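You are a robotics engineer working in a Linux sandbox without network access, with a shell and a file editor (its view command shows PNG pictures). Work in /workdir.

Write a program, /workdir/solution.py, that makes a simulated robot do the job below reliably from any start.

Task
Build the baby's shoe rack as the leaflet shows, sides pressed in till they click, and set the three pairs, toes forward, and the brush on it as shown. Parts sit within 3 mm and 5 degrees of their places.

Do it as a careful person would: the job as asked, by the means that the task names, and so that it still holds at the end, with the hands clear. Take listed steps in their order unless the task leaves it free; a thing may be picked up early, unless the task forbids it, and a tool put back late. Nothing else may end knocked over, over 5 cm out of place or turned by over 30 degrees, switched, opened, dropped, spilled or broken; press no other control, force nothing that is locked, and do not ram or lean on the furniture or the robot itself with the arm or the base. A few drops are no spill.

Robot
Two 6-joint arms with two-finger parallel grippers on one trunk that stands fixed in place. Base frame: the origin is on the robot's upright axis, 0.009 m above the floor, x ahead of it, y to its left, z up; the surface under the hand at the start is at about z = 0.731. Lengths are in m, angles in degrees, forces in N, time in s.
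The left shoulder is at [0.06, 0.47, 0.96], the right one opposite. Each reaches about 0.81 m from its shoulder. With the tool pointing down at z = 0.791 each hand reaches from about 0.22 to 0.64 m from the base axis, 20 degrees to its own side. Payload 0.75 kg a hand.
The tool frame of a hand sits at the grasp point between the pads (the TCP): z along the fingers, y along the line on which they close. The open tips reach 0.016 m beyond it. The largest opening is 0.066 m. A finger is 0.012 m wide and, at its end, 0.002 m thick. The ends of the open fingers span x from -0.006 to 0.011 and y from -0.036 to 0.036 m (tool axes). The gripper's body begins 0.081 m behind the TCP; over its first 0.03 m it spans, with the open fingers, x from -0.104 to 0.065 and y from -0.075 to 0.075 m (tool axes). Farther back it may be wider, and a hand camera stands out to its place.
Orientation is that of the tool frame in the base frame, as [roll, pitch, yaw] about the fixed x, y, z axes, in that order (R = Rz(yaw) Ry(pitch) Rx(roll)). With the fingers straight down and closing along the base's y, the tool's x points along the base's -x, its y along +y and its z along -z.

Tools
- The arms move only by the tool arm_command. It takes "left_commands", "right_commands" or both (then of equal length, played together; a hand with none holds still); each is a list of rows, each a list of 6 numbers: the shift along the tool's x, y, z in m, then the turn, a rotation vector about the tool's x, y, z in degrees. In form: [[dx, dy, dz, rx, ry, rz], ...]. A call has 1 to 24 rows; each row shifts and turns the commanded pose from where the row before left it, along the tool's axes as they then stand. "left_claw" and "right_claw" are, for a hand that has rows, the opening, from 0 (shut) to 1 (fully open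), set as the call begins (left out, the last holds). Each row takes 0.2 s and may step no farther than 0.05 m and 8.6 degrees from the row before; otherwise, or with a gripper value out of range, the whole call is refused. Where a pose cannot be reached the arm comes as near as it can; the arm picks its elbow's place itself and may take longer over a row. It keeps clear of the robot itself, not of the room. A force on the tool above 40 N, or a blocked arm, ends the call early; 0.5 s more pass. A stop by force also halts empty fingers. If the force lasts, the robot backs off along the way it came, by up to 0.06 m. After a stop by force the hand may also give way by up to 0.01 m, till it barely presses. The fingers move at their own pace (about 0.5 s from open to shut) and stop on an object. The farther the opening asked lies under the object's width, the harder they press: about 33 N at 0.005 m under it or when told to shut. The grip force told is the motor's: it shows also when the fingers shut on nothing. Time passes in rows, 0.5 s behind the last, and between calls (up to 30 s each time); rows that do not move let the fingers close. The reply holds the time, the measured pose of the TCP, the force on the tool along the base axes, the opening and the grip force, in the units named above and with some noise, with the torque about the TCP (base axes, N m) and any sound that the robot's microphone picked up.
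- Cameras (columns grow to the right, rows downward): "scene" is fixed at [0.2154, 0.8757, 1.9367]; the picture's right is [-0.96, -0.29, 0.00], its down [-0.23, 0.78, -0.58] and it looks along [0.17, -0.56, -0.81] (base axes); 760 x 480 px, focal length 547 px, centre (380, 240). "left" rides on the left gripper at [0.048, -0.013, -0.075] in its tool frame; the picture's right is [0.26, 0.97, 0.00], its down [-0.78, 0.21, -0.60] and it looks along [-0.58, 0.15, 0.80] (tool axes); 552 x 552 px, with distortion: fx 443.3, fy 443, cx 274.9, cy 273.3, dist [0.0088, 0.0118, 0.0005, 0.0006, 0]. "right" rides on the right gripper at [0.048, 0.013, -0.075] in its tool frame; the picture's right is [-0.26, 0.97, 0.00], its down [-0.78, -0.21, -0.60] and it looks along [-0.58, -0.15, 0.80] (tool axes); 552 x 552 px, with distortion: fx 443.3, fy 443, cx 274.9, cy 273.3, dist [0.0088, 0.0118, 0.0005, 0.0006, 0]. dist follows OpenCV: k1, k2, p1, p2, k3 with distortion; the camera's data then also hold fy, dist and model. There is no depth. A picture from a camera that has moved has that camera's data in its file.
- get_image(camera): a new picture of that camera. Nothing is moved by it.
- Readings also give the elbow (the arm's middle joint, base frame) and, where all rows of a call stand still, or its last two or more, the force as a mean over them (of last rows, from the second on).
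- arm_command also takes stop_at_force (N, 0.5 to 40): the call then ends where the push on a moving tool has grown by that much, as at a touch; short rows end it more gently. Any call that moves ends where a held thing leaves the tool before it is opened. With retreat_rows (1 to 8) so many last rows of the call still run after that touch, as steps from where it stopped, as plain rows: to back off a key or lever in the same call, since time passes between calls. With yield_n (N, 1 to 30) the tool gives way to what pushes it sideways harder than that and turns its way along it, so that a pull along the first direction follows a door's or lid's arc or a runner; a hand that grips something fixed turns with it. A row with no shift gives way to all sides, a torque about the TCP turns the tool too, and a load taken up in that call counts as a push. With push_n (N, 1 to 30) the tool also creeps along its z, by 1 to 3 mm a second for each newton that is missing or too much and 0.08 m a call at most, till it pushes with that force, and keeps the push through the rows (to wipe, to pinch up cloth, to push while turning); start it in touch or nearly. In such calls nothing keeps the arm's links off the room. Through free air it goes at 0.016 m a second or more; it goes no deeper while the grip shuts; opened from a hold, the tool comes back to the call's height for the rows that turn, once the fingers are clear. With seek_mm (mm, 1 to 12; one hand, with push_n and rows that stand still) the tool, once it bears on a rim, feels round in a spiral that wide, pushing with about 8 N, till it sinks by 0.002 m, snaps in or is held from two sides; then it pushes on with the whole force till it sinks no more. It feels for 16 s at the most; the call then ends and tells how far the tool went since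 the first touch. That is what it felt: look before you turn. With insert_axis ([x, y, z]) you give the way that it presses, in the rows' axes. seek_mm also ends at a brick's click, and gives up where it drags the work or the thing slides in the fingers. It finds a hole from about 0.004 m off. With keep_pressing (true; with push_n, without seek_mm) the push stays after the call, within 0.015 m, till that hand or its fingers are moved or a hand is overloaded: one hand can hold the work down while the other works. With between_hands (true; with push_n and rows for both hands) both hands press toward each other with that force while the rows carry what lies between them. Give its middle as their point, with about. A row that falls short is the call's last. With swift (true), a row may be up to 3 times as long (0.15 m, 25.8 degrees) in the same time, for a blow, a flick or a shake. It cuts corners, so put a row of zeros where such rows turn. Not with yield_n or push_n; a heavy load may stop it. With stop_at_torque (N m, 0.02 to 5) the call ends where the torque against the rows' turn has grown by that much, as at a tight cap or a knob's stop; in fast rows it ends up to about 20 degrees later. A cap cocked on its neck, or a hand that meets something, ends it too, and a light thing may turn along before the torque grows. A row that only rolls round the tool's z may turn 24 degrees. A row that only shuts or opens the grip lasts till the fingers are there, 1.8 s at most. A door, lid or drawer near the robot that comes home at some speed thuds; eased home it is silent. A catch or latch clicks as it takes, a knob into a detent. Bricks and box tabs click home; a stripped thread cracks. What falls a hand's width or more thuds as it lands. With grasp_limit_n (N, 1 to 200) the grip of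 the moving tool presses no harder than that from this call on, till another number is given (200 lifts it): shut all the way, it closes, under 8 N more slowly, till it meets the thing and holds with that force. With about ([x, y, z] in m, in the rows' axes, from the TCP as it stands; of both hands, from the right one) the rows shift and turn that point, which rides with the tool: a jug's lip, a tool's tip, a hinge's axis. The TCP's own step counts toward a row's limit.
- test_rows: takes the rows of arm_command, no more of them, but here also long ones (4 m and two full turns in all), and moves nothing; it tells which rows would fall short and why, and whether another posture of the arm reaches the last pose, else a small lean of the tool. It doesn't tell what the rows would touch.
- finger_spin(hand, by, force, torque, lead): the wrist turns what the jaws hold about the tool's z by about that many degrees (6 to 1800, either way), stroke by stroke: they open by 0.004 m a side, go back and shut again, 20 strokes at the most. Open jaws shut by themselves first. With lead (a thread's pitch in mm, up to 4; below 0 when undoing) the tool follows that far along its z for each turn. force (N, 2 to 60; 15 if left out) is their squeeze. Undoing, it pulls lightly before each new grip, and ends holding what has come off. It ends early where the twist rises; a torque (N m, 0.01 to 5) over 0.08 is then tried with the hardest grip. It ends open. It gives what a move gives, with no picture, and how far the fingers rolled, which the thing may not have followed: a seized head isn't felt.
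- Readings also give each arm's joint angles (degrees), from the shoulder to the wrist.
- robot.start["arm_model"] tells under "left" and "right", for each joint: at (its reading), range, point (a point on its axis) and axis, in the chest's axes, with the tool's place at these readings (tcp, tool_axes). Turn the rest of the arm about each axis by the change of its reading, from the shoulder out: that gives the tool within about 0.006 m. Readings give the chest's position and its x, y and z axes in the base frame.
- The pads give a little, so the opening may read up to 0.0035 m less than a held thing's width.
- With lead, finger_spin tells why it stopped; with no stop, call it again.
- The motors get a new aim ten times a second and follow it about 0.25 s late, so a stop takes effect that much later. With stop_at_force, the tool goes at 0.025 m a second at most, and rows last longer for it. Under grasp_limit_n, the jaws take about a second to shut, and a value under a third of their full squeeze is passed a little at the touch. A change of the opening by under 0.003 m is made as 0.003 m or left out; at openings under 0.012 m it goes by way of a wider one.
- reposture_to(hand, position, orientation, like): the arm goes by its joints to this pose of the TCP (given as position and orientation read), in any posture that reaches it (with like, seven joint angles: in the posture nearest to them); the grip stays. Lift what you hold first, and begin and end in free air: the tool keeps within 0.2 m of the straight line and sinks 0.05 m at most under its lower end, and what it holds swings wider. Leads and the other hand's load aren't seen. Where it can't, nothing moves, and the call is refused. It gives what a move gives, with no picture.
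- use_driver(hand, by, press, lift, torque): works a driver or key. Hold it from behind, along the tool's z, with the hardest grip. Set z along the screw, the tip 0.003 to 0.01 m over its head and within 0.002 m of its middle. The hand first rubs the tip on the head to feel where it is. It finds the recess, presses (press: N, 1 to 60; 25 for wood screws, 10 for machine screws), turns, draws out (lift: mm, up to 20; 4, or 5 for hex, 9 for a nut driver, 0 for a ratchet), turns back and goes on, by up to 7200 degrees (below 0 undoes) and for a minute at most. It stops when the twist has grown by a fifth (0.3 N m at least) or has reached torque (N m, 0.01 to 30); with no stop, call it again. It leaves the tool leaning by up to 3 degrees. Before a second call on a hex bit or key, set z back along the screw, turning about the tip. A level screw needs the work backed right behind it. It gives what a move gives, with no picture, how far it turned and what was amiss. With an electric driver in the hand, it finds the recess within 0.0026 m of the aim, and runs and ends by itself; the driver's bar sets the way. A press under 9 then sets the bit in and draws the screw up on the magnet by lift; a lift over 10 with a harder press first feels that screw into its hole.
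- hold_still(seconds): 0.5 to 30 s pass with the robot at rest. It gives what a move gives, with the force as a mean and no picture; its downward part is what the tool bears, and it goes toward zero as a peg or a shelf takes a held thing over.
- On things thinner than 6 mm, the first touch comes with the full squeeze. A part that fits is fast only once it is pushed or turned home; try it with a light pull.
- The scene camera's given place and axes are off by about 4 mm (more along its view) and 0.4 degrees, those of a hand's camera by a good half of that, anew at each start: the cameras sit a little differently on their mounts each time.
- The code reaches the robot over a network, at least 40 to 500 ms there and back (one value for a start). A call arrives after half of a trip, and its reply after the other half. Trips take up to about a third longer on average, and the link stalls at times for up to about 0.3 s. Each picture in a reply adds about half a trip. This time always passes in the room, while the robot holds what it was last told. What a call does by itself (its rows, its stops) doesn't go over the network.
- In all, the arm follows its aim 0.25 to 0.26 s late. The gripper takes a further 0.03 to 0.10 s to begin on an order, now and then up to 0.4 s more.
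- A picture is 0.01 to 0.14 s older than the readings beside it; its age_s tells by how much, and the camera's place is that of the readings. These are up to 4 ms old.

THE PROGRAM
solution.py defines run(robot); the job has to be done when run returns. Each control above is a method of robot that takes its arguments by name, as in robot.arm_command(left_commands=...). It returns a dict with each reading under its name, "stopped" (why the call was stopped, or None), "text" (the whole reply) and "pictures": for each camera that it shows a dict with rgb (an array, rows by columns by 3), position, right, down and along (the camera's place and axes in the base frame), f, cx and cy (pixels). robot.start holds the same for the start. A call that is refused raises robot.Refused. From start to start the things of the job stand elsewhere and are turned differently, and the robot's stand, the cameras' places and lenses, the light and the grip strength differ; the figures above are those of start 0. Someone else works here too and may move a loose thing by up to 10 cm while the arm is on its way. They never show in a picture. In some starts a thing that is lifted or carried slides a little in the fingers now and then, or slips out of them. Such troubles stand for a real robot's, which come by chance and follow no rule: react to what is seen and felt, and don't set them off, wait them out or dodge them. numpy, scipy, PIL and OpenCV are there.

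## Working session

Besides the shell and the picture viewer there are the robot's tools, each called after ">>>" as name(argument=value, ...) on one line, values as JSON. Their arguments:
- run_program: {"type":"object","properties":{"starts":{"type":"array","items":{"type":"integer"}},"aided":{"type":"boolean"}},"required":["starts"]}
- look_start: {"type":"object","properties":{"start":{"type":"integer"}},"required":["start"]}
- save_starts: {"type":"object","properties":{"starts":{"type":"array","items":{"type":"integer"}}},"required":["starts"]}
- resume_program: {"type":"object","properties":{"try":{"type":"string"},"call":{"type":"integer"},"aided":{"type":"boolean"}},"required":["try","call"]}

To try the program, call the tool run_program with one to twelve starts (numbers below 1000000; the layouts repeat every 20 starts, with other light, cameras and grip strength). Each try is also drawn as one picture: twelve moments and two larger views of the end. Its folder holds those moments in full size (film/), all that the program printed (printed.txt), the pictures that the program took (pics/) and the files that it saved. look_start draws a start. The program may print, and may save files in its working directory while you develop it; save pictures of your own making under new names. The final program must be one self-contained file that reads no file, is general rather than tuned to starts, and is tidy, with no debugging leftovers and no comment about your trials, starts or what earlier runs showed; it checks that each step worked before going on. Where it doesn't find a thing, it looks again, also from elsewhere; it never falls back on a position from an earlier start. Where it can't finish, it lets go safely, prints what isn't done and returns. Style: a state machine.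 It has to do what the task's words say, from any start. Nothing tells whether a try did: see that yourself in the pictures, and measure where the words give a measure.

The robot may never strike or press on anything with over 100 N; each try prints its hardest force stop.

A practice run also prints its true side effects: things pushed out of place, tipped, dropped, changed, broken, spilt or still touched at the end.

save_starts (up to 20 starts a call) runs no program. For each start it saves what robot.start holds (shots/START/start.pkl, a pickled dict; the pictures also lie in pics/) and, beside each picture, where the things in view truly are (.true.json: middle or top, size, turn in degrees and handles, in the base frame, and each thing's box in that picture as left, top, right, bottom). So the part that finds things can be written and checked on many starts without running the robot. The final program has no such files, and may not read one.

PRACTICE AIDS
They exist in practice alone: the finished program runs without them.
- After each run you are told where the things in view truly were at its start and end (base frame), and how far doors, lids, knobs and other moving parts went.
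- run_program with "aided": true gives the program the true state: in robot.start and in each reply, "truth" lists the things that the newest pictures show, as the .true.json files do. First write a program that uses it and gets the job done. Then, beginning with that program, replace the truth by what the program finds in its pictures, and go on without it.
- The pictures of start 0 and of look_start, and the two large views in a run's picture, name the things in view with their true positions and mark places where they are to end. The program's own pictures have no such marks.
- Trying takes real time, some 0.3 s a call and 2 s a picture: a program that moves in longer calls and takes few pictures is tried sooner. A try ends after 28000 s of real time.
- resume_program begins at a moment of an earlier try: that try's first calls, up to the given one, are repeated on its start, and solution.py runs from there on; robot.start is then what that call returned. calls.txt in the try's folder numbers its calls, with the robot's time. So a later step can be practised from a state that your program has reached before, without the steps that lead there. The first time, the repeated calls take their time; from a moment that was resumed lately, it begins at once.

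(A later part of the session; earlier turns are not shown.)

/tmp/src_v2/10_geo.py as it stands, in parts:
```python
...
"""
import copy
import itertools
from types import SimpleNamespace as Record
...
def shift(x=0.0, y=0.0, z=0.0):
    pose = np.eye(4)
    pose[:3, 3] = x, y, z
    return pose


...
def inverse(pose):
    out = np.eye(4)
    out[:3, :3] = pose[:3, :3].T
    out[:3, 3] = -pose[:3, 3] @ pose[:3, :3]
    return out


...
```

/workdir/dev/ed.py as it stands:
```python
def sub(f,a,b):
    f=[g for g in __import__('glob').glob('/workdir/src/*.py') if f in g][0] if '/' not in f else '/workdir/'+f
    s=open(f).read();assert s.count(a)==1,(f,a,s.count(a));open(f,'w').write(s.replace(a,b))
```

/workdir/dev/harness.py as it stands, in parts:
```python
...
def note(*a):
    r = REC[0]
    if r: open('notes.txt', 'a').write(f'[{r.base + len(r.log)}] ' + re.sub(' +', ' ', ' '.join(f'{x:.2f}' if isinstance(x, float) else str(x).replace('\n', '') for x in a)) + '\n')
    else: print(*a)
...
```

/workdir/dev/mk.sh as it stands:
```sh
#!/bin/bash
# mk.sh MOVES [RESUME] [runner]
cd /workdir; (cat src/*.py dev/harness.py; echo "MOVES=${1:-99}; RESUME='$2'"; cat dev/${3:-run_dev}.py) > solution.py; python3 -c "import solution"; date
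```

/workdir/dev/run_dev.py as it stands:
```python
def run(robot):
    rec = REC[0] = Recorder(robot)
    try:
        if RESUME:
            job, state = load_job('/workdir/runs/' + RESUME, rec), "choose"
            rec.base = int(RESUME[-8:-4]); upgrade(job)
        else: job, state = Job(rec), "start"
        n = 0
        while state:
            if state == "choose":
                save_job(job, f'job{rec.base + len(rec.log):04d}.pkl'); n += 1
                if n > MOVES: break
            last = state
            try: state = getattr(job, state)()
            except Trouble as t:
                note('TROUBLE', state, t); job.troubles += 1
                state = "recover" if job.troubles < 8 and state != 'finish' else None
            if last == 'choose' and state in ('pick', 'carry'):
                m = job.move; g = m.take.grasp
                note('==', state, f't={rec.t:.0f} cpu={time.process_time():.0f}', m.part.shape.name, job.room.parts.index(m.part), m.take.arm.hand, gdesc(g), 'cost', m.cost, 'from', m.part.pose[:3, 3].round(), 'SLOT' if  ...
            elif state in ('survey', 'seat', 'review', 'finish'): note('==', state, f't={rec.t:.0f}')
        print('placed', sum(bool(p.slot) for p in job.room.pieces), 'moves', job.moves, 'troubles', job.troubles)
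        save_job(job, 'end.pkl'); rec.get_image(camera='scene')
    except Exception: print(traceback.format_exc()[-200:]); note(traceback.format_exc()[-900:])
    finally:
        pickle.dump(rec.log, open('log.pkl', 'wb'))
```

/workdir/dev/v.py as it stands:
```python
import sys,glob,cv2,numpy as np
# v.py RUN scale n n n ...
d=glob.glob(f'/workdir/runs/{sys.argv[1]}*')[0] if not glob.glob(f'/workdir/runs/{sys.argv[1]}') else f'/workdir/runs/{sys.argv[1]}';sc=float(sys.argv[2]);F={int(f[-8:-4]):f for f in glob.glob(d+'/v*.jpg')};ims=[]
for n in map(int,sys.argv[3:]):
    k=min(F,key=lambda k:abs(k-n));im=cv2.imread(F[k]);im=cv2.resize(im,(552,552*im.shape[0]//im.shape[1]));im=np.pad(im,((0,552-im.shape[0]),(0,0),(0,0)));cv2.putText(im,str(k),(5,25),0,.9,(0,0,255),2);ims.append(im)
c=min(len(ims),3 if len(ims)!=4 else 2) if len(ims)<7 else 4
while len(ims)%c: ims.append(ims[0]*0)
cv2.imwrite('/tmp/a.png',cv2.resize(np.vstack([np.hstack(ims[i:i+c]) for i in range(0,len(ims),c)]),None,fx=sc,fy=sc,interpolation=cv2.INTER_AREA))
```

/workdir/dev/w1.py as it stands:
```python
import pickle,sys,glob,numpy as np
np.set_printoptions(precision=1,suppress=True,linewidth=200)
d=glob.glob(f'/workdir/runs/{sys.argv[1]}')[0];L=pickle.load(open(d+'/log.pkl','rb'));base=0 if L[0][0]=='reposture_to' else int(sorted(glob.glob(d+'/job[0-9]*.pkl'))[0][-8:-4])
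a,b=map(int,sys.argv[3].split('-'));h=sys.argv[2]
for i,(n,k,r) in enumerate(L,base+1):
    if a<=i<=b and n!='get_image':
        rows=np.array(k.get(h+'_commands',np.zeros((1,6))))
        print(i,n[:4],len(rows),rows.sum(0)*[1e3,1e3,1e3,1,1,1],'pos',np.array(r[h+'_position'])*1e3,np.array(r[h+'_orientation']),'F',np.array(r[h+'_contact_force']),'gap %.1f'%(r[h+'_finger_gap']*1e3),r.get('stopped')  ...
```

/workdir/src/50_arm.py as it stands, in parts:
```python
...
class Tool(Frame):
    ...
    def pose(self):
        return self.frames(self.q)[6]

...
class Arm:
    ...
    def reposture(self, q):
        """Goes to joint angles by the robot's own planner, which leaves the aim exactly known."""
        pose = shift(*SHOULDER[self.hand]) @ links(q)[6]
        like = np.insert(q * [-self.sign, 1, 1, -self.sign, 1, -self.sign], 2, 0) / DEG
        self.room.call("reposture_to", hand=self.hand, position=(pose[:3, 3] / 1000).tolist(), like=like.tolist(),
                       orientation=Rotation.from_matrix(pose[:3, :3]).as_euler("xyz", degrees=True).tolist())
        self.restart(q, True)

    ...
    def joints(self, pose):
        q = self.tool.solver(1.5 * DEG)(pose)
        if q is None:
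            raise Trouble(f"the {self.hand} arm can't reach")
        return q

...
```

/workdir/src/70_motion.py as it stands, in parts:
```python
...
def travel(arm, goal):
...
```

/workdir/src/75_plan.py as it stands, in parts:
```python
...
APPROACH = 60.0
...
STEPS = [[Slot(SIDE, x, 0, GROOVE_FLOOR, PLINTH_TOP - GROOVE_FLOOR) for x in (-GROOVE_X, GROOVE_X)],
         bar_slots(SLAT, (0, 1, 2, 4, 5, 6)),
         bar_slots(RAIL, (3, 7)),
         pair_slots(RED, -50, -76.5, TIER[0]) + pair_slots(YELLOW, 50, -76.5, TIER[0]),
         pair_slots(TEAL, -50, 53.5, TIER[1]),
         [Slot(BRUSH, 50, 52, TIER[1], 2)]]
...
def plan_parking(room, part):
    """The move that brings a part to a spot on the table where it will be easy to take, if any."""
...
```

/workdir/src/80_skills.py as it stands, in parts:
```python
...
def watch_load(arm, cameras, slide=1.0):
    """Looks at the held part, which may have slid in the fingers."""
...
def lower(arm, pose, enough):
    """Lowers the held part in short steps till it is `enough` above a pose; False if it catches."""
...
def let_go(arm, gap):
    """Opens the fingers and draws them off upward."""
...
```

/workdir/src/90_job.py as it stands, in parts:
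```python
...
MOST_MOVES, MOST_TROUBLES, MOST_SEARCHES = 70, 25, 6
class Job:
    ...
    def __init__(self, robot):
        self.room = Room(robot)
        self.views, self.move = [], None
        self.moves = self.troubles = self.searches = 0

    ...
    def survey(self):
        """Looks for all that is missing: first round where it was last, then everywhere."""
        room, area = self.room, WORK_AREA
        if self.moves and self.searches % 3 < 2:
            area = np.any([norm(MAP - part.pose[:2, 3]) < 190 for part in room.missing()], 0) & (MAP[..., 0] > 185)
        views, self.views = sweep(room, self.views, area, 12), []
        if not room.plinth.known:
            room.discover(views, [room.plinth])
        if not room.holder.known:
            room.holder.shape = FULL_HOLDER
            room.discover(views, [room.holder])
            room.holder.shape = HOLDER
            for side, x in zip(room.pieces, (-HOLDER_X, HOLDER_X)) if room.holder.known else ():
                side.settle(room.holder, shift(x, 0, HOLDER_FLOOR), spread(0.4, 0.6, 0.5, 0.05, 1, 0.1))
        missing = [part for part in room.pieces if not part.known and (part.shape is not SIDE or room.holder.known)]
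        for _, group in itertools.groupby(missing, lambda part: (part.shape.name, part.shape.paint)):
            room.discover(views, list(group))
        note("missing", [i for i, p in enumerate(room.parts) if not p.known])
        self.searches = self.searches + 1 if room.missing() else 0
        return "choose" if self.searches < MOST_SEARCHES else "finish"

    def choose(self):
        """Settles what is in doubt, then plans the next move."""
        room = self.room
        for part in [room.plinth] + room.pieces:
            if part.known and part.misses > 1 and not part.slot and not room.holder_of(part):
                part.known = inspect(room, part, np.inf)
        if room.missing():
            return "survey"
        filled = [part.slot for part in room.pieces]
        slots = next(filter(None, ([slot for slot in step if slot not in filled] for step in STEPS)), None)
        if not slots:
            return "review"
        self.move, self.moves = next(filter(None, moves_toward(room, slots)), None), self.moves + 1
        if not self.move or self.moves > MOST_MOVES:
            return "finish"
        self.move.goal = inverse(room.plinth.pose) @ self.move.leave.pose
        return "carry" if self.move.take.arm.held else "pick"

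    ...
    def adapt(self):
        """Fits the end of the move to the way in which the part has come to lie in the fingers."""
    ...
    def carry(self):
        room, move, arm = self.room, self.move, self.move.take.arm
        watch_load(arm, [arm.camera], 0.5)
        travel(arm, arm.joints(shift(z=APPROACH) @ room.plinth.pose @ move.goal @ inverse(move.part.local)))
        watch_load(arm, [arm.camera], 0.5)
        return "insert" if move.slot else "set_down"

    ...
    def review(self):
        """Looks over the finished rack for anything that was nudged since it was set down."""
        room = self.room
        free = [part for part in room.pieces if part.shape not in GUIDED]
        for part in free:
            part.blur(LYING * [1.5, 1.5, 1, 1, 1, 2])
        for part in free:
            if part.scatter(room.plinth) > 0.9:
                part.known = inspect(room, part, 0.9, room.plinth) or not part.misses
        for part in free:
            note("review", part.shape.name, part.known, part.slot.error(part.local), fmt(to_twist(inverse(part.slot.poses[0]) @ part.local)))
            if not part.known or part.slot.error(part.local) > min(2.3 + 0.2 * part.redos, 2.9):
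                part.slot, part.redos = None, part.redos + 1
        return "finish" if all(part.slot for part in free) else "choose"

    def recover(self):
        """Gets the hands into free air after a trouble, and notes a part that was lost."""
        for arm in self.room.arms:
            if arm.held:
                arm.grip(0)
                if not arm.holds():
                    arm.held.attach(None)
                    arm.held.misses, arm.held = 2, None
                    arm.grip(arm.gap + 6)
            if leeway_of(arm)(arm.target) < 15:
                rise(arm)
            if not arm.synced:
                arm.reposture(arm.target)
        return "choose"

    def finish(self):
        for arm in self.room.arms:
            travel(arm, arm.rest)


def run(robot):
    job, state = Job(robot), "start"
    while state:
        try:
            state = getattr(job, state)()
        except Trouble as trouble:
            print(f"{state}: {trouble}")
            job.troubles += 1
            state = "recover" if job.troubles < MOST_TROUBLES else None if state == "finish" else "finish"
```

```bash
cd /workdir/dev; python3 - <<'E'
from ed import sub
sub('90_job','''        self.views, self.move = [], None
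''','''        self.views, self.move, self.comeback = [], None, "start"
''')
sub('90_job','''                arm.reposture(arm.target)
        return "choose"

    def finish(self):
        for arm in self.room.arms:
            travel(arm, arm.rest)
''','''                arm.reposture(arm.target)
        return self.comeback

    def unload(self):
        """Sets down what a hand still holds when the job is given up."""
        for arm in self.room.arms:
            if arm.held:
                with contextlib.suppress(Trouble):
                    move = plan_parking(self.room, arm.held)
                    if move:
                        travel(arm, arm.joints(shift(z=APPROACH) @ move.leave.pose @ inverse(arm.held.local)))
                with contextlib.suppress(Trouble):
                    lower(arm, shift(z=-arm.held.pose[2, 3]) @ arm.held.pose, 1)
                let_go(arm, arm.gap + 8)
        return "withdraw"

    def withdraw(self):
        for arm in self.room.arms:
            with contextlib.suppress(Trouble):
                travel(arm, arm.rest)
        return "report"

    def report(self):
        filled = [part.slot for part in self.room.pieces]
        left = [slot.shape.name for step in STEPS for slot in step if slot not in filled]
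        print(f"Not done; not in place: {', '.join(left)}." if left else "The rack is built and filled.")

    def after_trouble(self, state):
        """The state to go on with when one has failed."""
        self.troubles += 1
        if state != "recover":
            self.comeback = state if state in ("start", "find_plinth", "calibrate") else "choose"
        return "withdraw" if state == "unload" else "recover" if self.troubles < MOST_TROUBLES else "unload"
''')
sub('90_job','''            job.troubles += 1
            state = "recover" if job.troubles < MOST_TROUBLES else None if state == "finish" else "finish"''','''            state = job.after_trouble(state)''')
sub('90_job','''if self.searches < MOST_SEARCHES else "finish"''','''if self.searches < MOST_SEARCHES else "unload"''')
sub('90_job','''self.moves > MOST_MOVES:
            return "finish"''','''self.moves > MOST_MOVES:
            return "unload"''')
sub('90_job','''return "finish" if all(''','''return "withdraw" if all(''')
sub('90_job','''        watch_load(arm, [arm.camera], 0.5)
        travel(''','''        watch_load(arm, [arm.camera], 0.5)
        self.adapt()
        travel(''')
sub('10_geo','import copy\n','import contextlib\nimport copy\n')
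sub('dev/run_dev.py','''note('TROUBLE', state, t); job.troubles += 1
                state = "recover" if job.troubles < 8 and state != 'finish' else None''','''note('TROUBLE', state, t); state = job.after_trouble(state)
                if job.troubles >= 10: state = None''')
sub('dev/run_dev.py',"'review', 'finish')","'review', 'unload')")
E
head -20 ../src/10_geo.py; grep -n "finish" m1.py; sed -n 30,80p m1.py
```

```text
"""Builds the baby's shoe rack and sets the shoes and the brush on it.

Lengths are in millimetres and angles in radians. The world frame is the base
frame lowered or raised so that z = 0 is the table top. One Kalman filter holds
the errors of the arms and cameras together with the pose of every part; it is
fed by fitting the parts' outlines to the pictures.
"""
import contextlib
import copy
import itertools
from types import SimpleNamespace as Record

import cv2
import numpy as np
from scipy.ndimage import gaussian_filter1d
from scipy.spatial.transform import Rotation

DEG = np.pi / 180
HANDS = ("left", "right")
UP = np.array([0.0, 0.0, 1.0])
46:        except Trouble as e: out.append(f'{state} {job.move.part.shape.name}: {e}');job.troubles+=1;state='recover' if job.troubles<6 and state!='finish' else None
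            if norm(row)>1e-6: s.go(h)
        s.t+=.9;return s.reply()
def observe(R,camera):
    view=copy.copy(camera.view);view.follow_camera();R.hide_robot(view);view.fits={p:None for p in R.parts};R.robot.t+=.6;R.robot.n+=1
    for p in {R.plinth,R.job.move.part if R.job.move else R.plinth,*[q for q in R.pieces if q.scatter(R.plinth)>.9 and q.slot]}:
        pose=p.relative(camera.frame)[0]
        if view.shows(apply(pose,corners(p.shape.bounds))) and plainness(expected_edges(view,p.shape,pose,R.bodies(view,[p]))).sum()>18:
            R.belief.cov[:]=foresee(R,view,[p]).cov;view.fits[p]=Record(good=True,absent=False)
    return view
Room.observe=observe;Arm.home_in=lib._home;G['note']=lambda *a:None
for n in map(int,sys.argv[1:]):
    R=truth_room(n);job=Job(R.robot);job.room=R;R.job=job;M=R.robot=Mock(R);R.belief.cov*=.003;t=time.time()
    for a in R.arms: a.reposture(a.rest)
    state='choose';out=[]
    while state:
        try: state=getattr(job,state)()
        except Trouble as e: out.append(f'{state} {job.move.part.shape.name}: {e}');job.troubles+=1;state='recover' if job.troubles<6 and state!='finish' else None
        if M.worst: out.append((job.move.part.shape.name,min(M.worst)));M.worst=[]
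    print(n,'placed',sum(bool(p.slot) for p in R.pieces),'moves',job.moves,'t',round(M.t),'calls',M.n,'cpu',round(time.time()-t),*out,sep=' ',flush=True)
```

```bash
cd /workdir/dev; sed -i "s/job.troubles+=1;state='recover' if job.troubles<6 and state!='finish' else None/state=job.after_trouble(state) if job.troubles<6 else None/" m1.py; (timeout 400 python3 m1.py 3 2>&1 | tail -3 | cut -c1-600) && ./mk.sh 40
```

```text
The rack is built and filled.
3 placed 17 moves 24 t 1326 calls 750 cpu 60 carry shoe: the right arm can't reach
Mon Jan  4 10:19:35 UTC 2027
```

>>> run_program(starts=[100,101,102,103,104,105,107,108], aided=true)

```text
start 100: the program ran to its end; ended at 1743 s after 1016 calls; force stops 0; side effects: none; picture: runs/023_start100/film.png
truly, at the start (base frame, m): rack plinth middle [0.389, 0.115, 0.739], turned -92.0 degrees; rack slat middle [0.304, 0.421, 0.739], turned -96.0 degrees; rack slat middle [0.343, 0.398, 0.739], turned -94.0 degrees; rack slat middle [0.424, 0.385, 0.739], turned -93.0 degrees; heel rail middle [0.385, 0.395, 0.747], turned -94.0 degrees; rack slat middle [0.46, 0.385, 0.739], turned -93.0 degrees; rack slat middle [0.502, 0.401, 0.739], turned -93.0 degrees; rack slat middle [0.602, 0.113, 0.739], turned 107.0 degrees; heel rail middle [0.558, 0.384, 0.747], turned -96.0 degrees; pram shoe middle [0.587, -0.361, 0.745], turned 11.0 degrees; pram shoe middle [0.647, -0.098, 0.745], turned -31.0 degrees; pram shoe middle [0.293, -0.204, 0.745], turned 88.0 degrees; pram shoe middle [0.386, -0.382, 0.745], turned -161.0 degrees; pram shoe middle [0.413, -0.251, 0.745], turned -174.0 degrees; pram shoe middle [0.547, -0.2, 0.745], turned 96.0 degrees; small shoe brush middle [0.501,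 -0.386, 0.744], turned 141.0 degrees
truly, at the end (base frame, m): rack plinth middle [0.389, 0.115, 0.739], turned -92.0 degrees; rack slat middle [0.343, 0.117, 0.768], turned 87.0 degrees; rack slat middle [0.441, 0.112, 0.823], turned 88.0 degrees; rack slat middle [0.279, 0.119, 0.768], turned 88.0 degrees; heel rail middle [0.375, 0.116, 0.776], turned -92.0 degrees; rack slat middle [0.311, 0.118, 0.768], turned 88.0 degrees; rack slat middle [0.473, 0.111, 0.823], turned -92.0 degrees; rack slat middle [0.409, 0.114, 0.823], turned 88.0 degrees; heel rail middle [0.505, 0.111, 0.831], turned -92.0 degrees; pram shoe middle [0.314, 0.19, 0.79], turned 87.0 degrees; pram shoe middle [0.313, 0.147, 0.79], turned 89.0 degrees; pram shoe middle [0.311, 0.09, 0.79], turned 87.0 degrees; pram shoe middle [0.31, 0.047, 0.79], turned 88.0 degrees; pram shoe middle [0.444, 0.184, 0.845], turned 87.0 degrees; pram shoe middle [0.443, 0.141, 0.845], turned 88.0 degrees; small shoe brush middle [0.461, -0.343, 0.744], turned -28.0 degrees
Not done; not in place: brush.
placed 16 moves 24 troubles 2

start 101: the program ran to its end; ended at 1478 s after 667 calls; force stops 0; side effects: wr shoe red r on the floor; picture: runs/023_start101/film.png
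truly, at the start (base frame, m): rack plinth middle [0.428, 0.081, 0.751], turned -74.0 degrees; rack slat middle [0.234, 0.356, 0.751], turned -79.0 degrees; rack slat middle [0.283, 0.356, 0.751], turned -82.0 degrees; rack slat middle [0.375, 0.381, 0.751], turned -81.0 degrees; heel rail middle [0.332, 0.366, 0.759], turned -74.0 degrees; rack slat middle [0.414, 0.376, 0.751], turned -78.0 degrees; rack slat middle [0.456, 0.372, 0.751], turned -82.0 degrees; rack slat middle [0.602, 0.41, 0.751], turned 99.0 degrees; heel rail middle [0.507, 0.379, 0.759], turned -75.0 degrees; pram shoe middle [0.676, -0.115, 0.757], turned 172.0 degrees; pram shoe middle [0.465, -0.376, 0.757], turned 108.0 degrees; pram shoe middle [0.387, -0.215, 0.757], turned 93.0 degrees; pram shoe middle [0.451, -0.284, 0.757], turned 90.0 degrees; pram shoe middle [0.582, -0.221, 0.757], turned -138.0 degrees; pram shoe middle [0.635, -0.368, 0.757], turned -96.0 degrees; small shoe brush middle [0.633, 0.155, 0.756], turned 97.0 degrees
truly, at the end (base frame, m): rack plinth middle [0.428, 0.081, 0.751], turned -74.0 degrees; rack slat middle [0.478, 0.096, 0.835], turned 106.0 degrees; rack slat middle [0.509, 0.104, 0.835], turned 106.0 degrees; rack slat middle [0.322, 0.051, 0.781], turned 106.0 degrees; heel rail middle [0.539, 0.113, 0.843], turned 106.0 degrees; rack slat middle [0.384, 0.068, 0.78], turned 106.0 degrees; rack slat middle [0.353, 0.059, 0.78], turned 106.0 degrees; rack slat middle [0.448, 0.087, 0.835], turned 106.0 degrees; heel rail middle [0.414, 0.078, 0.788], turned 106.0 degrees; pram shoe middle [0.345, -0.415, 0.02], turned 59.0 degrees; pram shoe middle [0.465, -0.376, 0.757], turned 108.0 degrees; pram shoe middle [0.387, -0.215, 0.757], turned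 93.0 degrees; pram shoe middle [0.451, -0.284, 0.757], turned 90.0 degrees; pram shoe middle [0.582, -0.221, 0.757], turned -138.0 degrees; pram shoe middle [0.635, -0.368, 0.757], turned -96.0 degrees; small shoe brush middle [0.576, 0.353, 0.756], turned 7.0 degrees
Not done; not in place: shoe, shoe, shoe, shoe, shoe, shoe, brush.
placed 10 moves 13 troubles 0

start 102: the program ran to its end; ended at 1958 s after 1142 calls; force stops 0; side effects: none; picture: runs/023_start102/film.png
truly, at the start (base frame, m): rack plinth middle [0.405, 0.022, 0.758], turned -82.0 degrees; rack slat middle [0.234, 0.328, 0.758], turned -79.0 degrees; rack slat middle [0.297, 0.294, 0.758], turned -86.0 degrees; rack slat middle [0.382, 0.333, 0.758], turned -88.0 degrees; heel rail middle [0.333, 0.321, 0.766], turned -86.0 degrees; rack slat middle [0.42, 0.342, 0.758], turned -87.0 degrees; rack slat middle [0.571, 0.353, 0.758], turned 93.0 degrees; rack slat middle [0.522, 0.331, 0.758], turned -83.0 degrees; heel rail middle [0.475, 0.328, 0.766], turned -88.0 degrees; pram shoe middle [0.608, -0.26, 0.763], turned 89.0 degrees; pram shoe middle [0.591, -0.328, 0.763], turned 96.0 degrees; pram shoe middle [0.304, -0.196, 0.763], turned 96.0 degrees; pram shoe middle [0.318, -0.383, 0.763], turned 116.0 degrees; pram shoe middle [0.637, -0.437, 0.763], turned 135.0 degrees; pram shoe middle [0.467, -0.419, 0.763], turned 69.0 degrees; small shoe brush middle [0.629, -0.001, 0.763], turned 106.0 degrees
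truly, at the end (base frame, m): rack plinth middle [0.405, 0.022, 0.758], turned -82.0 degrees; rack slat middle [0.328, 0.011, 0.787], turned 98.0 degrees; rack slat middle [0.359, 0.015, 0.787], turned 98.0 degrees; rack slat middle [0.488, 0.033, 0.842], turned -82.0 degrees; heel rail middle [0.52, 0.038, 0.85], turned -82.0 degrees; rack slat middle [0.424, 0.024, 0.842], turned -82.0 degrees; rack slat middle [0.296, 0.006, 0.787], turned -82.0 degrees; rack slat middle [0.456, 0.029, 0.842], turned -82.0 degrees; heel rail middle [0.391, 0.02, 0.795], turned -82.0 degrees; pram shoe middle [0.32, 0.081, 0.809], turned 98.0 degrees; pram shoe middle [0.325, 0.039, 0.809], turned 99.0 degrees; pram shoe middle [0.333, -0.017, 0.809], turned 97.0 degrees; pram shoe middle [0.339, -0.059, 0.809], turned 100.0 degrees; pram shoe middle [0.449, 0.099, 0.864], turned 97.0 degrees; pram shoe middle [0.452, 0.057, 0.864], turned 101.0 degrees; small shoe brush middle [0.462, -0.019, 0.863], turned 98.0 degrees
The rack is built and filled.
placed 17 moves 23 troubles 0

start 103: the program ran to its end; ended at 475 s after 201 calls; force stops 0; side effects: none; picture: runs/023_start103/film.png
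truly, at the start (base frame, m): rack plinth middle [0.393, 0.005, 0.755], turned -100.0 degrees; rack slat middle [0.341, 0.329, 0.755], turned -101.0 degrees; rack slat middle [0.388, 0.313, 0.755], turned -102.0 degrees; rack slat middle [0.485, 0.334, 0.755], turned -101.0 degrees; heel rail middle [0.416, 0.281, 0.763], turned -101.0 degrees; rack slat middle [0.511, 0.27, 0.755], turned -104.0 degrees; rack slat middle [0.63, 0.271, 0.755], turned -110.0 degrees; rack slat middle [0.682, 0.087, 0.755], turned -96.0 degrees; heel rail middle [0.56, 0.265, 0.763], turned -106.0 degrees; pram shoe middle [0.563, -0.351, 0.761], turned 61.0 degrees; pram shoe middle [0.598, -0.211, 0.761], turned 161.0 degrees; pram shoe middle [0.259, -0.269, 0.761], turned 71.0 degrees; pram shoe middle [0.23, -0.368, 0.761], turned -16.0 degrees; pram shoe middle [0.372, -0.353, 0.761], turned -143.0 degrees; pram shoe middle [0.362, -0.459, 0.761], turned 98.0 degrees; small shoe brush middle [0.67, -0.424, 0.76], turned 31.0 degrees
truly, at the end (base frame, m): rack plinth middle [0.393, 0.005, 0.755], turned -100.0 degrees; rack slat middle [0.341, 0.329, 0.755], turned -101.0 degrees; rack slat middle [0.388, 0.313, 0.755], turned -102.0 degrees; rack slat middle [0.485, 0.334, 0.755], turned -101.0 degrees; heel rail middle [0.416, 0.281, 0.763], turned -101.0 degrees; rack slat middle [0.511, 0.27, 0.755], turned -104.0 degrees; rack slat middle [0.63, 0.271, 0.755], turned -110.0 degrees; rack slat middle [0.682, 0.087, 0.755], turned -96.0 degrees; heel rail middle [0.56, 0.265, 0.763], turned -106.0 degrees; pram shoe middle [0.563, -0.351, 0.761], turned 61.0 degrees; pram shoe middle [0.598, -0.211, 0.761], turned 161.0 degrees; pram shoe middle [0.259, -0.269,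 0.761], turned 71.0 degrees; pram shoe middle [0.23, -0.368, 0.761], turned -16.0 degrees; pram shoe middle [0.372, -0.353, 0.761], turned -143.0 degrees; pram shoe middle [0.362, -0.459, 0.761], turned 98.0 degrees; small shoe brush middle [0.67, -0.424, 0.76], turned 31.0 degrees
Not done; not in place: side, side, slat, slat, slat, slat, slat, slat, rail, rail, shoe, shoe, shoe, shoe, shoe, shoe, brush.
placed 0 moves 2 troubles 1

start 104: the program ran to its end; ended at 1439 s after 936 calls; force stops 0; side effects: wr rail4 is still touched; picture: runs/023_start104/film.png
truly, at the start (base frame, m): rack plinth middle [0.395, 0.039, 0.748], turned -98.0 degrees; rack slat middle [0.319, 0.352, 0.748], turned -104.0 degrees; rack slat middle [0.373, 0.351, 0.748], turned -97.0 degrees; rack slat middle [0.456, 0.34, 0.748], turned -97.0 degrees; heel rail middle [0.419, 0.336, 0.756], turned -99.0 degrees; rack slat middle [0.499, 0.409, 0.748], turned -98.0 degrees; rack slat middle [0.534, 0.311, 0.748], turned -99.0 degrees; rack slat middle [0.647, 0.273, 0.748], turned 73.0 degrees; heel rail middle [0.585, 0.326, 0.756], turned -92.0 degrees; pram shoe middle [0.388, -0.424, 0.754], turned 5.0 degrees; pram shoe middle [0.554, -0.358, 0.754], turned -44.0 degrees; pram shoe middle [0.283, -0.238, 0.754], turned 86.0 degrees; pram shoe middle [0.279, -0.382, 0.754], turned -22.0 degrees; pram shoe middle [0.41, -0.246, 0.754], turned 87.0 degrees; pram shoe middle [0.411, -0.312, 0.754], turned 78.0 degrees; small shoe brush middle [0.615, 0.039, 0.753], turned 141.0 degrees
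truly, at the end (base frame, m): rack plinth middle [0.395, 0.039, 0.748], turned -98.0 degrees; rack slat middle [0.286, 0.053, 0.777], turned 82.0 degrees; rack slat middle [0.318, 0.049, 0.777], turned 82.0 degrees; rack slat middle [0.456, 0.34, 0.748], turned -97.0 degrees; heel rail middle [0.419, 0.336, 0.756], turned -99.0 degrees; rack slat middle [0.415, 0.035, 0.853], turned 82.0 degrees; rack slat middle [0.349, 0.045, 0.777], turned 82.0 degrees; rack slat middle [0.647, 0.273, 0.748], turned 73.0 degrees; heel rail middle [0.585, 0.326, 0.756], turned -92.0 degrees; pram shoe middle [0.388, -0.424, 0.754], turned 5.0 degrees; pram shoe middle [0.283, -0.238, 0.754], turned 86.0 degrees; pram shoe middle [0.41, -0.246, 0.754], turned 87.0 degrees; pram shoe middle [0.411, -0.312, 0.754], turned 78.0 degrees; small shoe brush middle [0.524, -0.473, 0.753], turned 135.0 degrees; stepped side middle [0.381, -0.065, 0.792], turned -97.0 degrees; stepped side middle [0.409, 0.143, 0.792], turned -98.0 degrees
placed 5 moves 17 troubles 10

start 105: the program ran to its end; ended at 790 s after 469 calls; force stops 0; side effects: none; picture: runs/023_start105/film.png
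truly, at the start (base frame, m): rack plinth middle [0.371, 0.066, 0.751], turned -84.0 degrees; rack slat middle [0.253, 0.363, 0.751], turned -98.0 degrees; rack slat middle [0.302, 0.357, 0.751], turned -92.0 degrees; rack slat middle [0.385, 0.354, 0.751], turned -92.0 degrees; heel rail middle [0.343, 0.368, 0.759], turned -88.0 degrees; rack slat middle [0.427, 0.352, 0.751], turned -92.0 degrees; rack slat middle [0.464, 0.403, 0.751], turned -93.0 degrees; rack slat middle [0.591, 0.095, 0.751], turned 72.0 degrees; heel rail middle [0.525, 0.38, 0.759], turned 81.0 degrees; pram shoe middle [0.593, -0.106, 0.757], turned -27.0 degrees; pram shoe middle [0.589, -0.394, 0.757], turned -112.0 degrees; pram shoe middle [0.287, -0.263, 0.757], turned 61.0 degrees; pram shoe middle [0.273, -0.402, 0.757], turned 79.0 degrees; pram shoe middle [0.529, -0.275, 0.757], turned 34.0 degrees; pram shoe middle [0.432, -0.418, 0.757], turned 37.0 degrees; small shoe brush middle [0.628, -0.256, 0.756], turned -25.0 degrees
truly, at the end (base frame, m): rack plinth middle [0.371, 0.066, 0.751], turned -84.0 degrees; rack slat middle [0.454, 0.075, 0.835], turned -84.0 degrees; rack slat middle [0.262, 0.054, 0.78], turned 96.0 degrees; rack slat middle [0.293, 0.058, 0.78], turned 96.0 degrees; heel rail middle [0.343, 0.368, 0.759], turned -88.0 degrees; rack slat middle [0.325, 0.061, 0.78], turned 96.0 degrees; rack slat middle [0.391, 0.068, 0.835], turned 96.0 degrees; rack slat middle [0.373, 0.481, 0.751], turned -63.0 degrees; heel rail middle [0.525, 0.38, 0.759], turned 81.0 degrees; pram shoe middle [0.593, -0.106, 0.757], turned -27.0 degrees; pram shoe middle [0.589, -0.394, 0.757], turned -112.0 degrees; pram shoe middle [0.287, -0.263, 0.757], turned 61.0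 degrees; pram shoe middle [0.273, -0.402, 0.757], turned 79.0 degrees; pram shoe middle [0.529, -0.275, 0.757], turned 34.0 degrees; pram shoe middle [0.432, -0.418, 0.757], turned 37.0 degrees; small shoe brush middle [0.628, -0.256, 0.756], turned -25.0 degrees
Not done; not in place: slat, rail, rail, shoe, shoe, shoe, shoe, shoe, shoe, brush.
placed 7 moves 10 troubles 1

start 107: the program ran to its end; ended at 2107 s after 1041 calls; force stops 0; side effects: none; picture: runs/023_start107/film.png
truly, at the start (base frame, m): rack plinth middle [0.364, 0.015, 0.757], turned -87.0 degrees; rack slat middle [0.225, 0.313, 0.757], turned -91.0 degrees; rack slat middle [0.265, 0.296, 0.757], turned -90.0 degrees; rack slat middle [0.347, 0.305, 0.757], turned -89.0 degrees; heel rail middle [0.304, 0.314, 0.765], turned -88.0 degrees; rack slat middle [0.391, 0.297, 0.757], turned -90.0 degrees; rack slat middle [0.444, 0.32, 0.757], turned -92.0 degrees; rack slat middle [0.669, 0.336, 0.757], turned -149.0 degrees; heel rail middle [0.486, 0.327, 0.765], turned -90.0 degrees; pram shoe middle [0.501, -0.447, 0.763], turned 110.0 degrees; pram shoe middle [0.39, -0.293, 0.763], turned 124.0 degrees; pram shoe middle [0.265, -0.328, 0.763], turned 89.0 degrees; pram shoe middle [0.26, -0.483, 0.763], turned 20.0 degrees; pram shoe middle [0.566, -0.213, 0.763], turned -76.0 degrees; pram shoe middle [0.381, -0.416, 0.763], turned -160.0 degrees; small shoe brush middle [0.581, -0.017, 0.762], turned 114.0 degrees
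truly, at the end (base frame, m): rack plinth middle [0.364, 0.015, 0.757], turned -87.0 degrees; rack slat middle [0.448, 0.019, 0.841], turned -87.0 degrees; rack slat middle [0.318, 0.013, 0.786], turned 93.0 degrees; rack slat middle [0.255, 0.008, 0.786], turned 93.0 degrees; heel rail middle [0.351, 0.014, 0.794], turned -87.0 degrees; rack slat middle [0.286, 0.011, 0.786], turned 93.0 degrees; rack slat middle [0.385, 0.015, 0.841], turned -87.0 degrees; rack slat middle [0.417, 0.017, 0.841], turned 93.0 degrees; heel rail middle [0.48, 0.021, 0.849], turned -87.0 degrees; pram shoe middle [0.283, 0.083, 0.808], turned 93.0 degrees; pram shoe middle [0.286, 0.04, 0.808], turned 95.0 degrees; pram shoe middle [0.29, -0.016, 0.808], turned 93.0 degrees; pram shoe middle [0.292, -0.059, 0.808], turned 94.0 degrees; pram shoe middle [0.414, 0.088, 0.863], turned 91.0 degrees; pram shoe middle [0.416, 0.046, 0.863], turned 93.0 degrees; small shoe brush middle [0.417, -0.031, 0.862], turned 93.0 degrees
The rack is built and filled.
placed 17 moves 22 troubles 0

start 108: the program ran to its end; ended at 1799 s after 1113 calls; force stops 0; side effects: none; picture: runs/023_start108/film.png
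truly, at the start (base frame, m): rack plinth middle [0.401, -0.001, 0.754], turned -88.0 degrees; rack slat middle [0.276, 0.327, 0.754], turned -84.0 degrees; rack slat middle [0.329, 0.285, 0.754], turned -91.0 degrees; rack slat middle [0.667, 0.206, 0.754], turned -91.0 degrees; heel rail middle [0.371, 0.284, 0.762], turned -91.0 degrees; rack slat middle [0.422, 0.317, 0.754], turned -95.0 degrees; rack slat middle [0.478, 0.272, 0.754], turned -95.0 degrees; rack slat middle [0.613, 0.221, 0.754], turned -88.0 degrees; heel rail middle [0.539, 0.281, 0.762], turned -91.0 degrees; pram shoe middle [0.627, 0.018, 0.759], turned 85.0 degrees; pram shoe middle [0.49, -0.36, 0.759], turned 84.0 degrees; pram shoe middle [0.464, -0.517, 0.759], turned -24.0 degrees; pram shoe middle [0.345, -0.515, 0.759], turned 105.0 degrees; pram shoe middle [0.744, -0.306, 0.759], turned -33.0 degrees; pram shoe middle [0.608, -0.196, 0.759], turned -35.0 degrees; small shoe brush middle [0.359, -0.283, 0.759], turned 84.0 degrees
truly, at the end (base frame, m): rack plinth middle [0.401, -0.001, 0.754], turned -88.0 degrees; rack slat middle [0.323, -0.004, 0.783], turned 92.0 degrees; rack slat middle [0.421, 0.0, 0.838], turned -88.0 degrees; rack slat middle [0.485, 0.002, 0.838], turned -88.0 degrees; heel rail middle [0.517, 0.003, 0.846], turned -88.0 degrees; rack slat middle [0.355, -0.002, 0.783], turned -88.0 degrees; rack slat middle [0.291, -0.004, 0.783], turned 92.0 degrees; rack slat middle [0.453, 0.001, 0.838], turned -88.0 degrees; heel rail middle [0.387, -0.001, 0.791], turned -88.0 degrees; pram shoe middle [0.322, 0.067, 0.805], turned 89.0 degrees; pram shoe middle [0.323, 0.026, 0.805], turned 92.0 degrees; pram shoe middle [0.325, -0.031, 0.805], turned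 91.0 degrees; pram shoe middle [0.328, -0.074, 0.805], turned 93.0 degrees; pram shoe middle [0.452, 0.072, 0.86], turned 90.0 degrees; pram shoe middle [0.454, 0.03, 0.86], turned 93.0 degrees; small shoe brush middle [0.455, -0.048, 0.859], turned 91.0 degrees
The rack is built and filled.
placed 17 moves 25 troubles 3
```

```bash
cd /workdir/dev; cat > n.sh <<'E'
#!/bin/bash
# n.sh RUN [a b [width]] : compact notes, or all notes between two calls
f=$(ls -d /workdir/runs/$1)/notes.txt
if [ -z "$2" ]; then grep "==\|TROUBLE\|PLACED\|LEFT\|missing" $f | sed -E 's/ t=[0-9]+ cpu=[0-9]+//; s/== pick //; s/\. / /g; s/\.\]/]/g; s/\[ /[/g; s/(PLACED|LEFT) [a-z]+ \[(\S+ \S+ \S+) .*/\1 \2/' | awk '/PLACED|LEFT/{sub(/^\[[0-9]+\]/,"");printf " ->%s",$0;next}{printf "\n%s",$0}END{print ""}'
else awk -v a=$2 -v b=$3 '{n=substr($1,2)+0; if(n>=a&&n<=b)print}' $f | grep -v "^\S*  rack" | cut -c1-${4:-170}; fi
E
chmod +x n.sh; ./n.sh 023_start103; ./n.sh 023_start103 70 201 150 | grep -v "view" | head -40
```

```text
[37] == survey t=95
[60] missing []
[60] side 3 right lean10 roll0 at[0 34 72] cost 3.61 from [398 -194 5] to [399 6 16] -> LEFT 0.1 -1.07 -0.07
[87] side 3 left lean-0 roll0 at[0 34 72] cost 0.00 from [400 7 16] SLOT [-105 0 5]
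[101] TROUBLE pick the left arm was stopped: stopped in row 8 (left hand): the held thing left the tool; the commanded pose is now the measured one
[111] == survey t=257
[117] missing [3]
[117] == survey t=267
[124] missing [3]
[124] == survey t=284
[157] missing [3]
[157] == survey t=380
[163] missing [3]
[163] == survey t=393
[169] missing [3]
[169] == survey t=402
[198] missing [3]
[198] == unload t=466
[70] closed 9.20 of 10.00
[71] in hand [-0.24 0.22 -0.2 0.25 -0.01 -0.25] 1.37 gap 9.20
[73] in hand [-0.3 -0.55 -0.01 0.63 0.03 -0.17] 1.70 gap 9.20
[76] in hand [-0.54 -0.57 -1.18 0.62 0.31 -0.22] 2.04 gap 9.20
[79]  home 2 1.91 q2 60
[81] in hand [-0.7 -0.8 -1.37 0.48 0.43 -0.23] 1.94 gap 9.20
[81] over 2.08
[83] lowered -0.49 [-0.46 -1.25 -0.42 -0.11 0.03 -0.08] [ 0.31 -0.06 0.37]
[87] LEFT side [ 0.1 -1.07 -0.07 -0.01 0.01 -0.14] 0.52
[87] == pick t=207 cpu=17 side 3 left lean-0 roll0 at[ 0. 34. 72.] cost 0.00 from [400. 7. 16.] SLOT [-105. 0. 5.]
[96]  home 1 0.54 q2 57
[98] take hover miss [0.18 0.15 1.18] at grasp [ 1.18 -0.42 0.22 0.18 0.2 0.01] [ 0.25 -0.53 0.64]
[99] closed 9.20 of 10.00
[100] in hand [-0.12 1.43 0.07 0.07 -0.08 0.03] 1.44 gap 9.20
[101] EXTRA {'stopped': 'stopped in row 8 (left hand): the held thing left the tool; the commanded pose is now the measured one', 'stopped in row 8 (l
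[101] TROUBLE pick the left arm was stopped: stopped in row 8 (left hand): the held thing left the tool; the commanded pose is now the measured one
[111] == survey t=257
[117] missing [3]
[117] == survey t=267
[124] missing [3]
[124] == survey t=284
[157] missing [3]
[157] == survey t=380
[163] missing [3]
[163] == survey t=393
[169] missing [3]
[169] == survey t=402
[198] missing [3]
[198] == unload t=466
```

View /workdir/runs/023_start103/film.png

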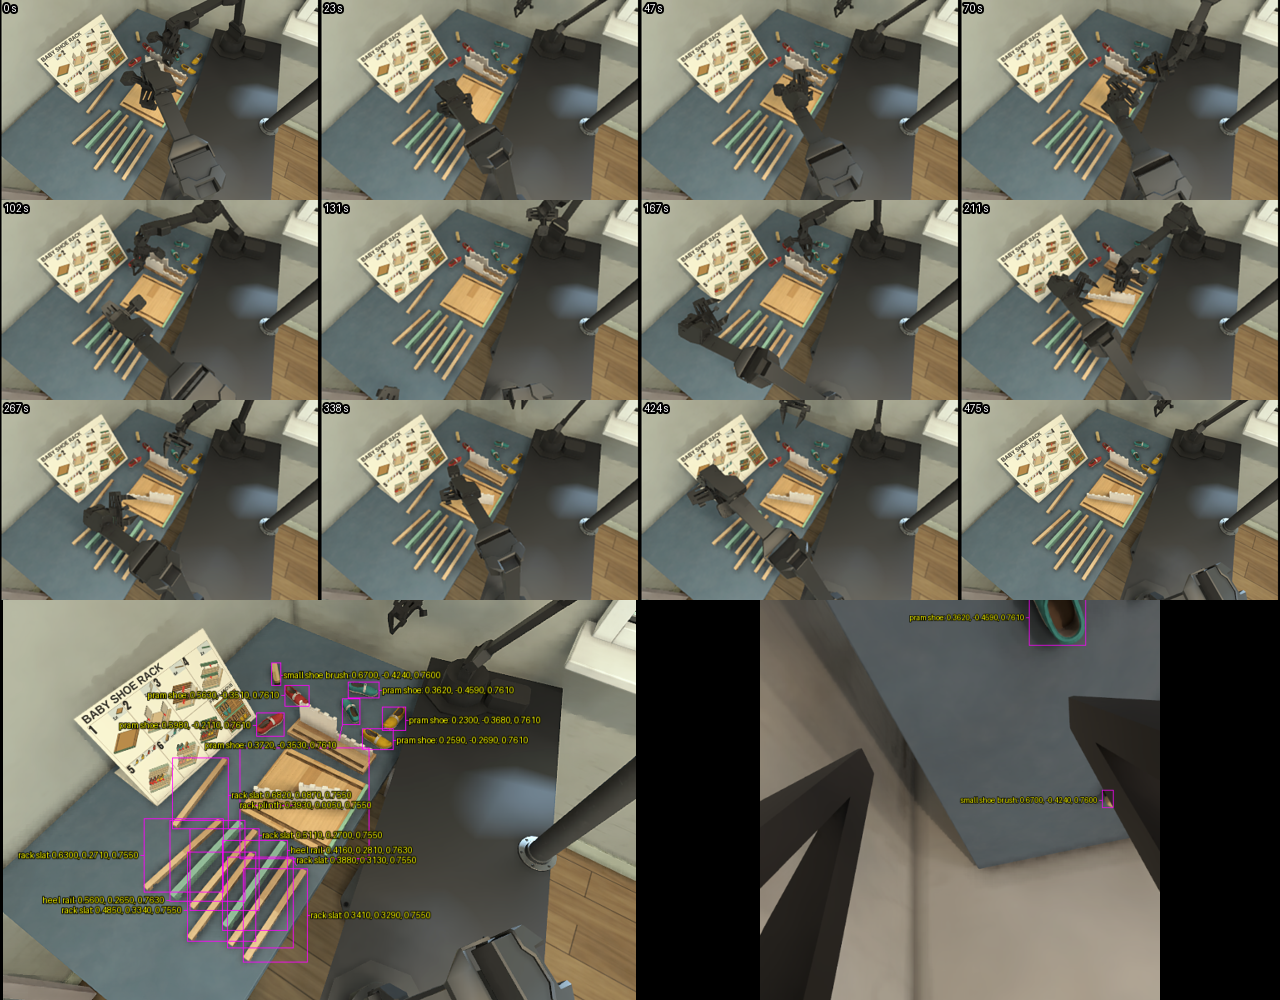

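```bash
cd /workdir/dev; python3 w1.py 023_start103 left 99-104; grep -h "TROUBLE" ../runs/023_start10*/notes.txt | cut -c1-110; for r in 101 105; do ./n.sh 023_start$r | grep -v "survey\|missing"; done
```

```text
99 arm_ 5 [0. 0. 0. 0. 0. 0.] pos [360.5  14.3 847.7] [-179.    -2.4    6.9] F [ 0.8 -1.2  6.9] gap 9.2   
101 arm_ 8 [  5.    4.8 -77.4  -1.8   0.9  -0.4] pos [360.1  14.8 905.5] [-178.5   -2.3    7. ] F [ 0.9  0.  -0.9] gap 0.0 stopped in row 8 (left hand): the held thing left the tool; the commanded pose is now the measured one  
102 arm_ 3 [0. 0. 0. 0. 0. 0.] pos [360.5  15.1 905.6] [-178.4   -2.4    7. ] F [ 0.1 -0.9  0.8] gap 0.0   
103 arm_ 3 [0. 0. 0. 0. 0. 0.] pos [359.9  15.  905.6] [-178.5   -2.2    7. ] F [-0.6  0.4 -0.9] gap 5.9   
104 repo 1 [0. 0. 0. 0. 0. 0.] pos [359.5  15.5 900. ] [-178.   -2.    7.] F [ 0.2 -0.8  0.9] gap 5.9   
[667] TROUBLE insert the right arm can't reach
[924] TROUBLE carry the right arm was stopped: stopped in row 5 (right hand): the held thing left the tool; th
[101] TROUBLE pick the left arm was stopped: stopped in row 8 (left hand): the held thing left the tool; the c
[318] TROUBLE pick the left arm was stopped: stopped in row 8 (left hand): the held thing left the tool; the c
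[442] TROUBLE insert the slat doesn't go into its place
[504] TROUBLE insert the slat doesn't go into its place
[568] TROUBLE insert the slat doesn't go into its place
[626] TROUBLE insert the slat doesn't go into its place
[687] TROUBLE insert the slat doesn't go into its place
[749] TROUBLE insert the slat doesn't go into its place
[817] TROUBLE insert the slat doesn't go into its place
[877] TROUBLE insert the slat doesn't go into its place
[935] TROUBLE insert the slat doesn't go into its place
[449] TROUBLE set_down the slat doesn't go into its place
[564] TROUBLE insert the rail doesn't go into its place
[631] TROUBLE insert the rail doesn't go into its place
[702] TROUBLE insert the rail doesn't go into its place

[58] brush 19 left lean30 roll0 at[0 0 18] cost 1.30 from [637 134 -0] to [581 334 0] -> LEFT -1.27 -0.43 -0.12
[86] side 4 right lean30 roll0 at[0 34 72] cost 4.72 from [487 -155 5] to [440 30 16] -> LEFT -0.6 -1.07 -0.03
[115] side 4 left lean-0 roll0 at[0 34 72] cost 0.05 from [439 29 16] SLOT [-105 0 5] -> PLACED -0.13 0.44 0.42
[153] side 3 right lean20 roll0 at[0 34 72] cost 0.60 from [478 -109 5] SLOT [105 0 5] -> PLACED -0.01 -0.34 0.58
[192] slat 9 left lean-0 roll0 at[0 0 7] cost 0.00 from [379 360 0] SLOT [0 -110 29] -> PLACED -0.05 0.32 0.08
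[232] slat 7 left lean-0 roll0 at[0 0 7] cost 0.00 from [459 352 -0] SLOT [-0 -78 29] -> PLACED 0.56 0.4 0.07
[268] slat 5 left lean10 roll0 at[0 0 7] cost 0.11 from [286 335 -0] SLOT [0 84 84] -> PLACED 0.78 0.57 0.02
[333] slat 10 left lean-0 roll0 at[0 0 7] cost 0.00 from [417 355 -0] SLOT [0 -46 29] -> PLACED 0.41 0.36 -0.03
[393] slat 8 left lean20 roll0 at[0 0 7] cost 0.45 from [605 388 0] SLOT [0 20 84] -> PLACED -0.58 0.21 0.92
[426] slat 6 left lean-0 roll-8 at[0 0 6] cost 1.84 from [238 335 -0] SLOT [0 52 84] -> PLACED 0.3 0.14 -0.3
[462] rail 11 left lean10 roll0 at[0 0 22] cost 0.40 from [335 345 0] SLOT [-0 116 84] -> PLACED 0.27 0.2 -0.74
[502] rail 12 left lean-0 roll0 at[0 0 22] cost 2.01 from [511 358 0] SLOT [0 -12 31] -> PLACED -0.72 -1.93 -1.22
[548] shoe 15 right lean-40 roll-30 at[0 12 15] cost 14.30 from [676 -136 -0] to [320 -390 0] -> LEFT -0.06 0.85 0
[664] == unload t=1465

[58] side 4 right lean-0 roll0 at[0 34 72] cost 3.58 from [358 -171 5] to [386 20 16] -> LEFT 0.27 -1.96 -0.04
[86] side 4 left lean-0 roll0 at[0 34 72] cost 0.01 from [384 21 16] SLOT [-105 0 5] -> PLACED 0.08 0.07 0.71
[132] side 3 right lean-10 roll0 at[0 34 72] cost 0.12 from [357 -127 5] SLOT [105 0 5] -> PLACED -0.06 -0.02 0.53
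[173] slat 5 left lean-0 roll0 at[0 0 7] cost 0.00 from [307 354 -0] SLOT [-0 -110 29] -> PLACED 0.15 0.37 -0.62
[209] slat 9 left lean-0 roll0 at[0 0 7] cost 0.00 from [390 351 -0] SLOT [0 -78 29] -> PLACED 0.53 0.44 -0.19
[248] slat 8 left lean-0 roll0 at[0 0 7] cost 0.00 from [432 348 -0] SLOT [0 -46 29] -> PLACED 0.44 0.14 -0.11
[298] slat 6 left lean-0 roll0 at[0 0 7] cost 0.00 from [468 399 -0] SLOT [-0 20 84] -> PLACED -0 0.71 -0.29
[338] slat 10 left lean-0 roll8 at[0 0 6] cost 0.55 from [257 359 0] SLOT [0 84 84] -> PLACED -0.43 -0.46 -0.33
[398] slat 7 left lean-40 roll24 at[0 -0 10] cost 10.03 from [596 93 -0] to [382 479 0]
[449] TROUBLE set_down the slat doesn't go into its place
[451] == unload t=758
```

```bash
cd /workdir/dev; ./n.sh 023_start101 548 590 140 | head -40; python3 v.py 023_start101 0.6 568 573 579 580 ; python3 - <<'E'
from PIL import Image
import glob
a=Image.open('/tmp/a.png');b=Image.open(sorted(glob.glob('/workdir/runs/023_start101/pics/*scene*.png'))[-1])
c=Image.new('RGB',(max(a.width,b.width),a.height+b.height));c.paste(a,(0,0));c.paste(b,(0,a.height));c.save('/tmp/a.png')
E
```

```text
[548]  view r pl0:0.68/24/0.9 si3:0.91/52/1.1 sl8:0.98/48/1.2 sl5:0.98/32/0.7 sl6:0.98/29/0.6 ra11:0.99/37/0.8 sl9:0.97/32/1.1 sl7:0.95/22/0
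[548] PLACED rail [-0.72 -1.93 -1.22 -9.29 -0.11 -0.03] 0.46
[548] == pick t=1157 cpu=59 shoe 15 right lean-40 roll-30 at[ 0. 12. 15.] cost 14.30 from [ 676. -136. -0.] to [ 320. -390. 0.]
[550]  view r pl0:0.94/58/0.3 si3:0.90/38/1.0 sl5!:1.00/6/0.4 si4:1.00/13/0.2 sl6:0.81/9/0.5 sl10!:0.52/5/0.6 ra11:0.93/14/0.8 ra12:0.91/12/
[552]  view r sh15:0.85/26/1.3
[557]  home 3 0.60 q2 49
[558]  view r sh15:0.86/37/1.7
[559] take hover miss [ 0.33 -0.4 0.43] at grasp [-0.44 -0.05 1.14 -0.19 0.24 0.15] [-3.24 -1.29 1.56]
[560] closed 27.10 of 33.33
[561]  view r sh15!:0.67/39/1.0
[561] in hand [-0.22 -0.96 0.49 0.21 -0.25 0.12] 15.14 gap 27.10
[563]  view r sh15!:0.46/39/1.2
[563] in hand [-0.22 -0.96 0.49 0.21 -0.25 0.12] 21.15 gap 25.60
[567]  view r si3:0.94/16/0.3 ho1:0.90/8/0.3 sl8:0.94/38/0.7 sl6:1.00/8/0.2 si4!:0.58/12/0.2 ra11:1.00/27/1.0 sh17:0.71/58/3.0 sh14:0.89/18/
[567] in hand [-0.22 -0.97 0.51 0.21 -0.25 0.12] 21.16 gap 25.60
[569]  home 1 1.93 q2 160
[570]  view r si3:1.00/18/0.2 sl8:0.97/29/0.8 si4:0.94/18/0.4 sl7:1.00/6/0.3 sl10:1.00/6/0.5 ra12:0.94/34/1.5 sh14:0.76/45/0.9 sh13!:0.51/43
[571]  view l sl8:0.91/26/1.8 si3:0.96/23/0.6 ra12:0.95/26/0.9 ho1:1.00/10/1.6 sh17:0.79/78/3.0
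[571] in hand [-0.22 -0.98 0.53 0.21 -0.25 0.12] 21.16 gap 25.60
[571] over 1.19
[572] lowered -0.60 [-0.12 0.9 -0.63 0.16 0.1 0.13] [-4.51 -2.34 6.71]
[573] EXTRA {'heard': 'thud'}
[575]  view l sl8:0.93/26/1.9 si3:0.96/23/0.6 ra12:0.99/26/0.5 ho1:1.00/10/0.8 sh17:0.82/78/2.4
[576]  view r pl0:0.98/35/0.2 si3:0.85/18/0.1 sl7:1.00/6/0.1 sl10:1.00/6/0.4 sl8:0.90/12/1.1 si4:0.94/17/0.2 ra12:1.00/13/1.0 ra11:1.00/42/0
[579]  view r sh15!:0.00/76/0.7
[581]  view r sh16:0.90/67/3.2 sh15!:0.01/96/0.7
[581] LEFT shoe [-0.06 0.85 0. -0. -0. 0.14] 4.08
[581] == survey t=1232
[583]  view r sh14:0.84/75/1.2 sh17:0.85/13/0.7 sh16:0.94/88/1.2 sh13:0.94/68/1.8 ho1:0.93/26/0.6 sh18:0.90/60/1.9
[586]  view r sh14:0.82/11/0.8 sh16:0.86/91/1.4
[586] missing [15]
[586] == survey t=1247
[588]  view r sh13:0.97/34/1.6 sh16:0.91/90/1.0 sh14:0.82/22/1.6 ho1:0.99/17/0.4
[590]  view r sh16:0.84/70/1.0 sh13:0.94/36/1.6 sh14:0.82/83/0.4
```

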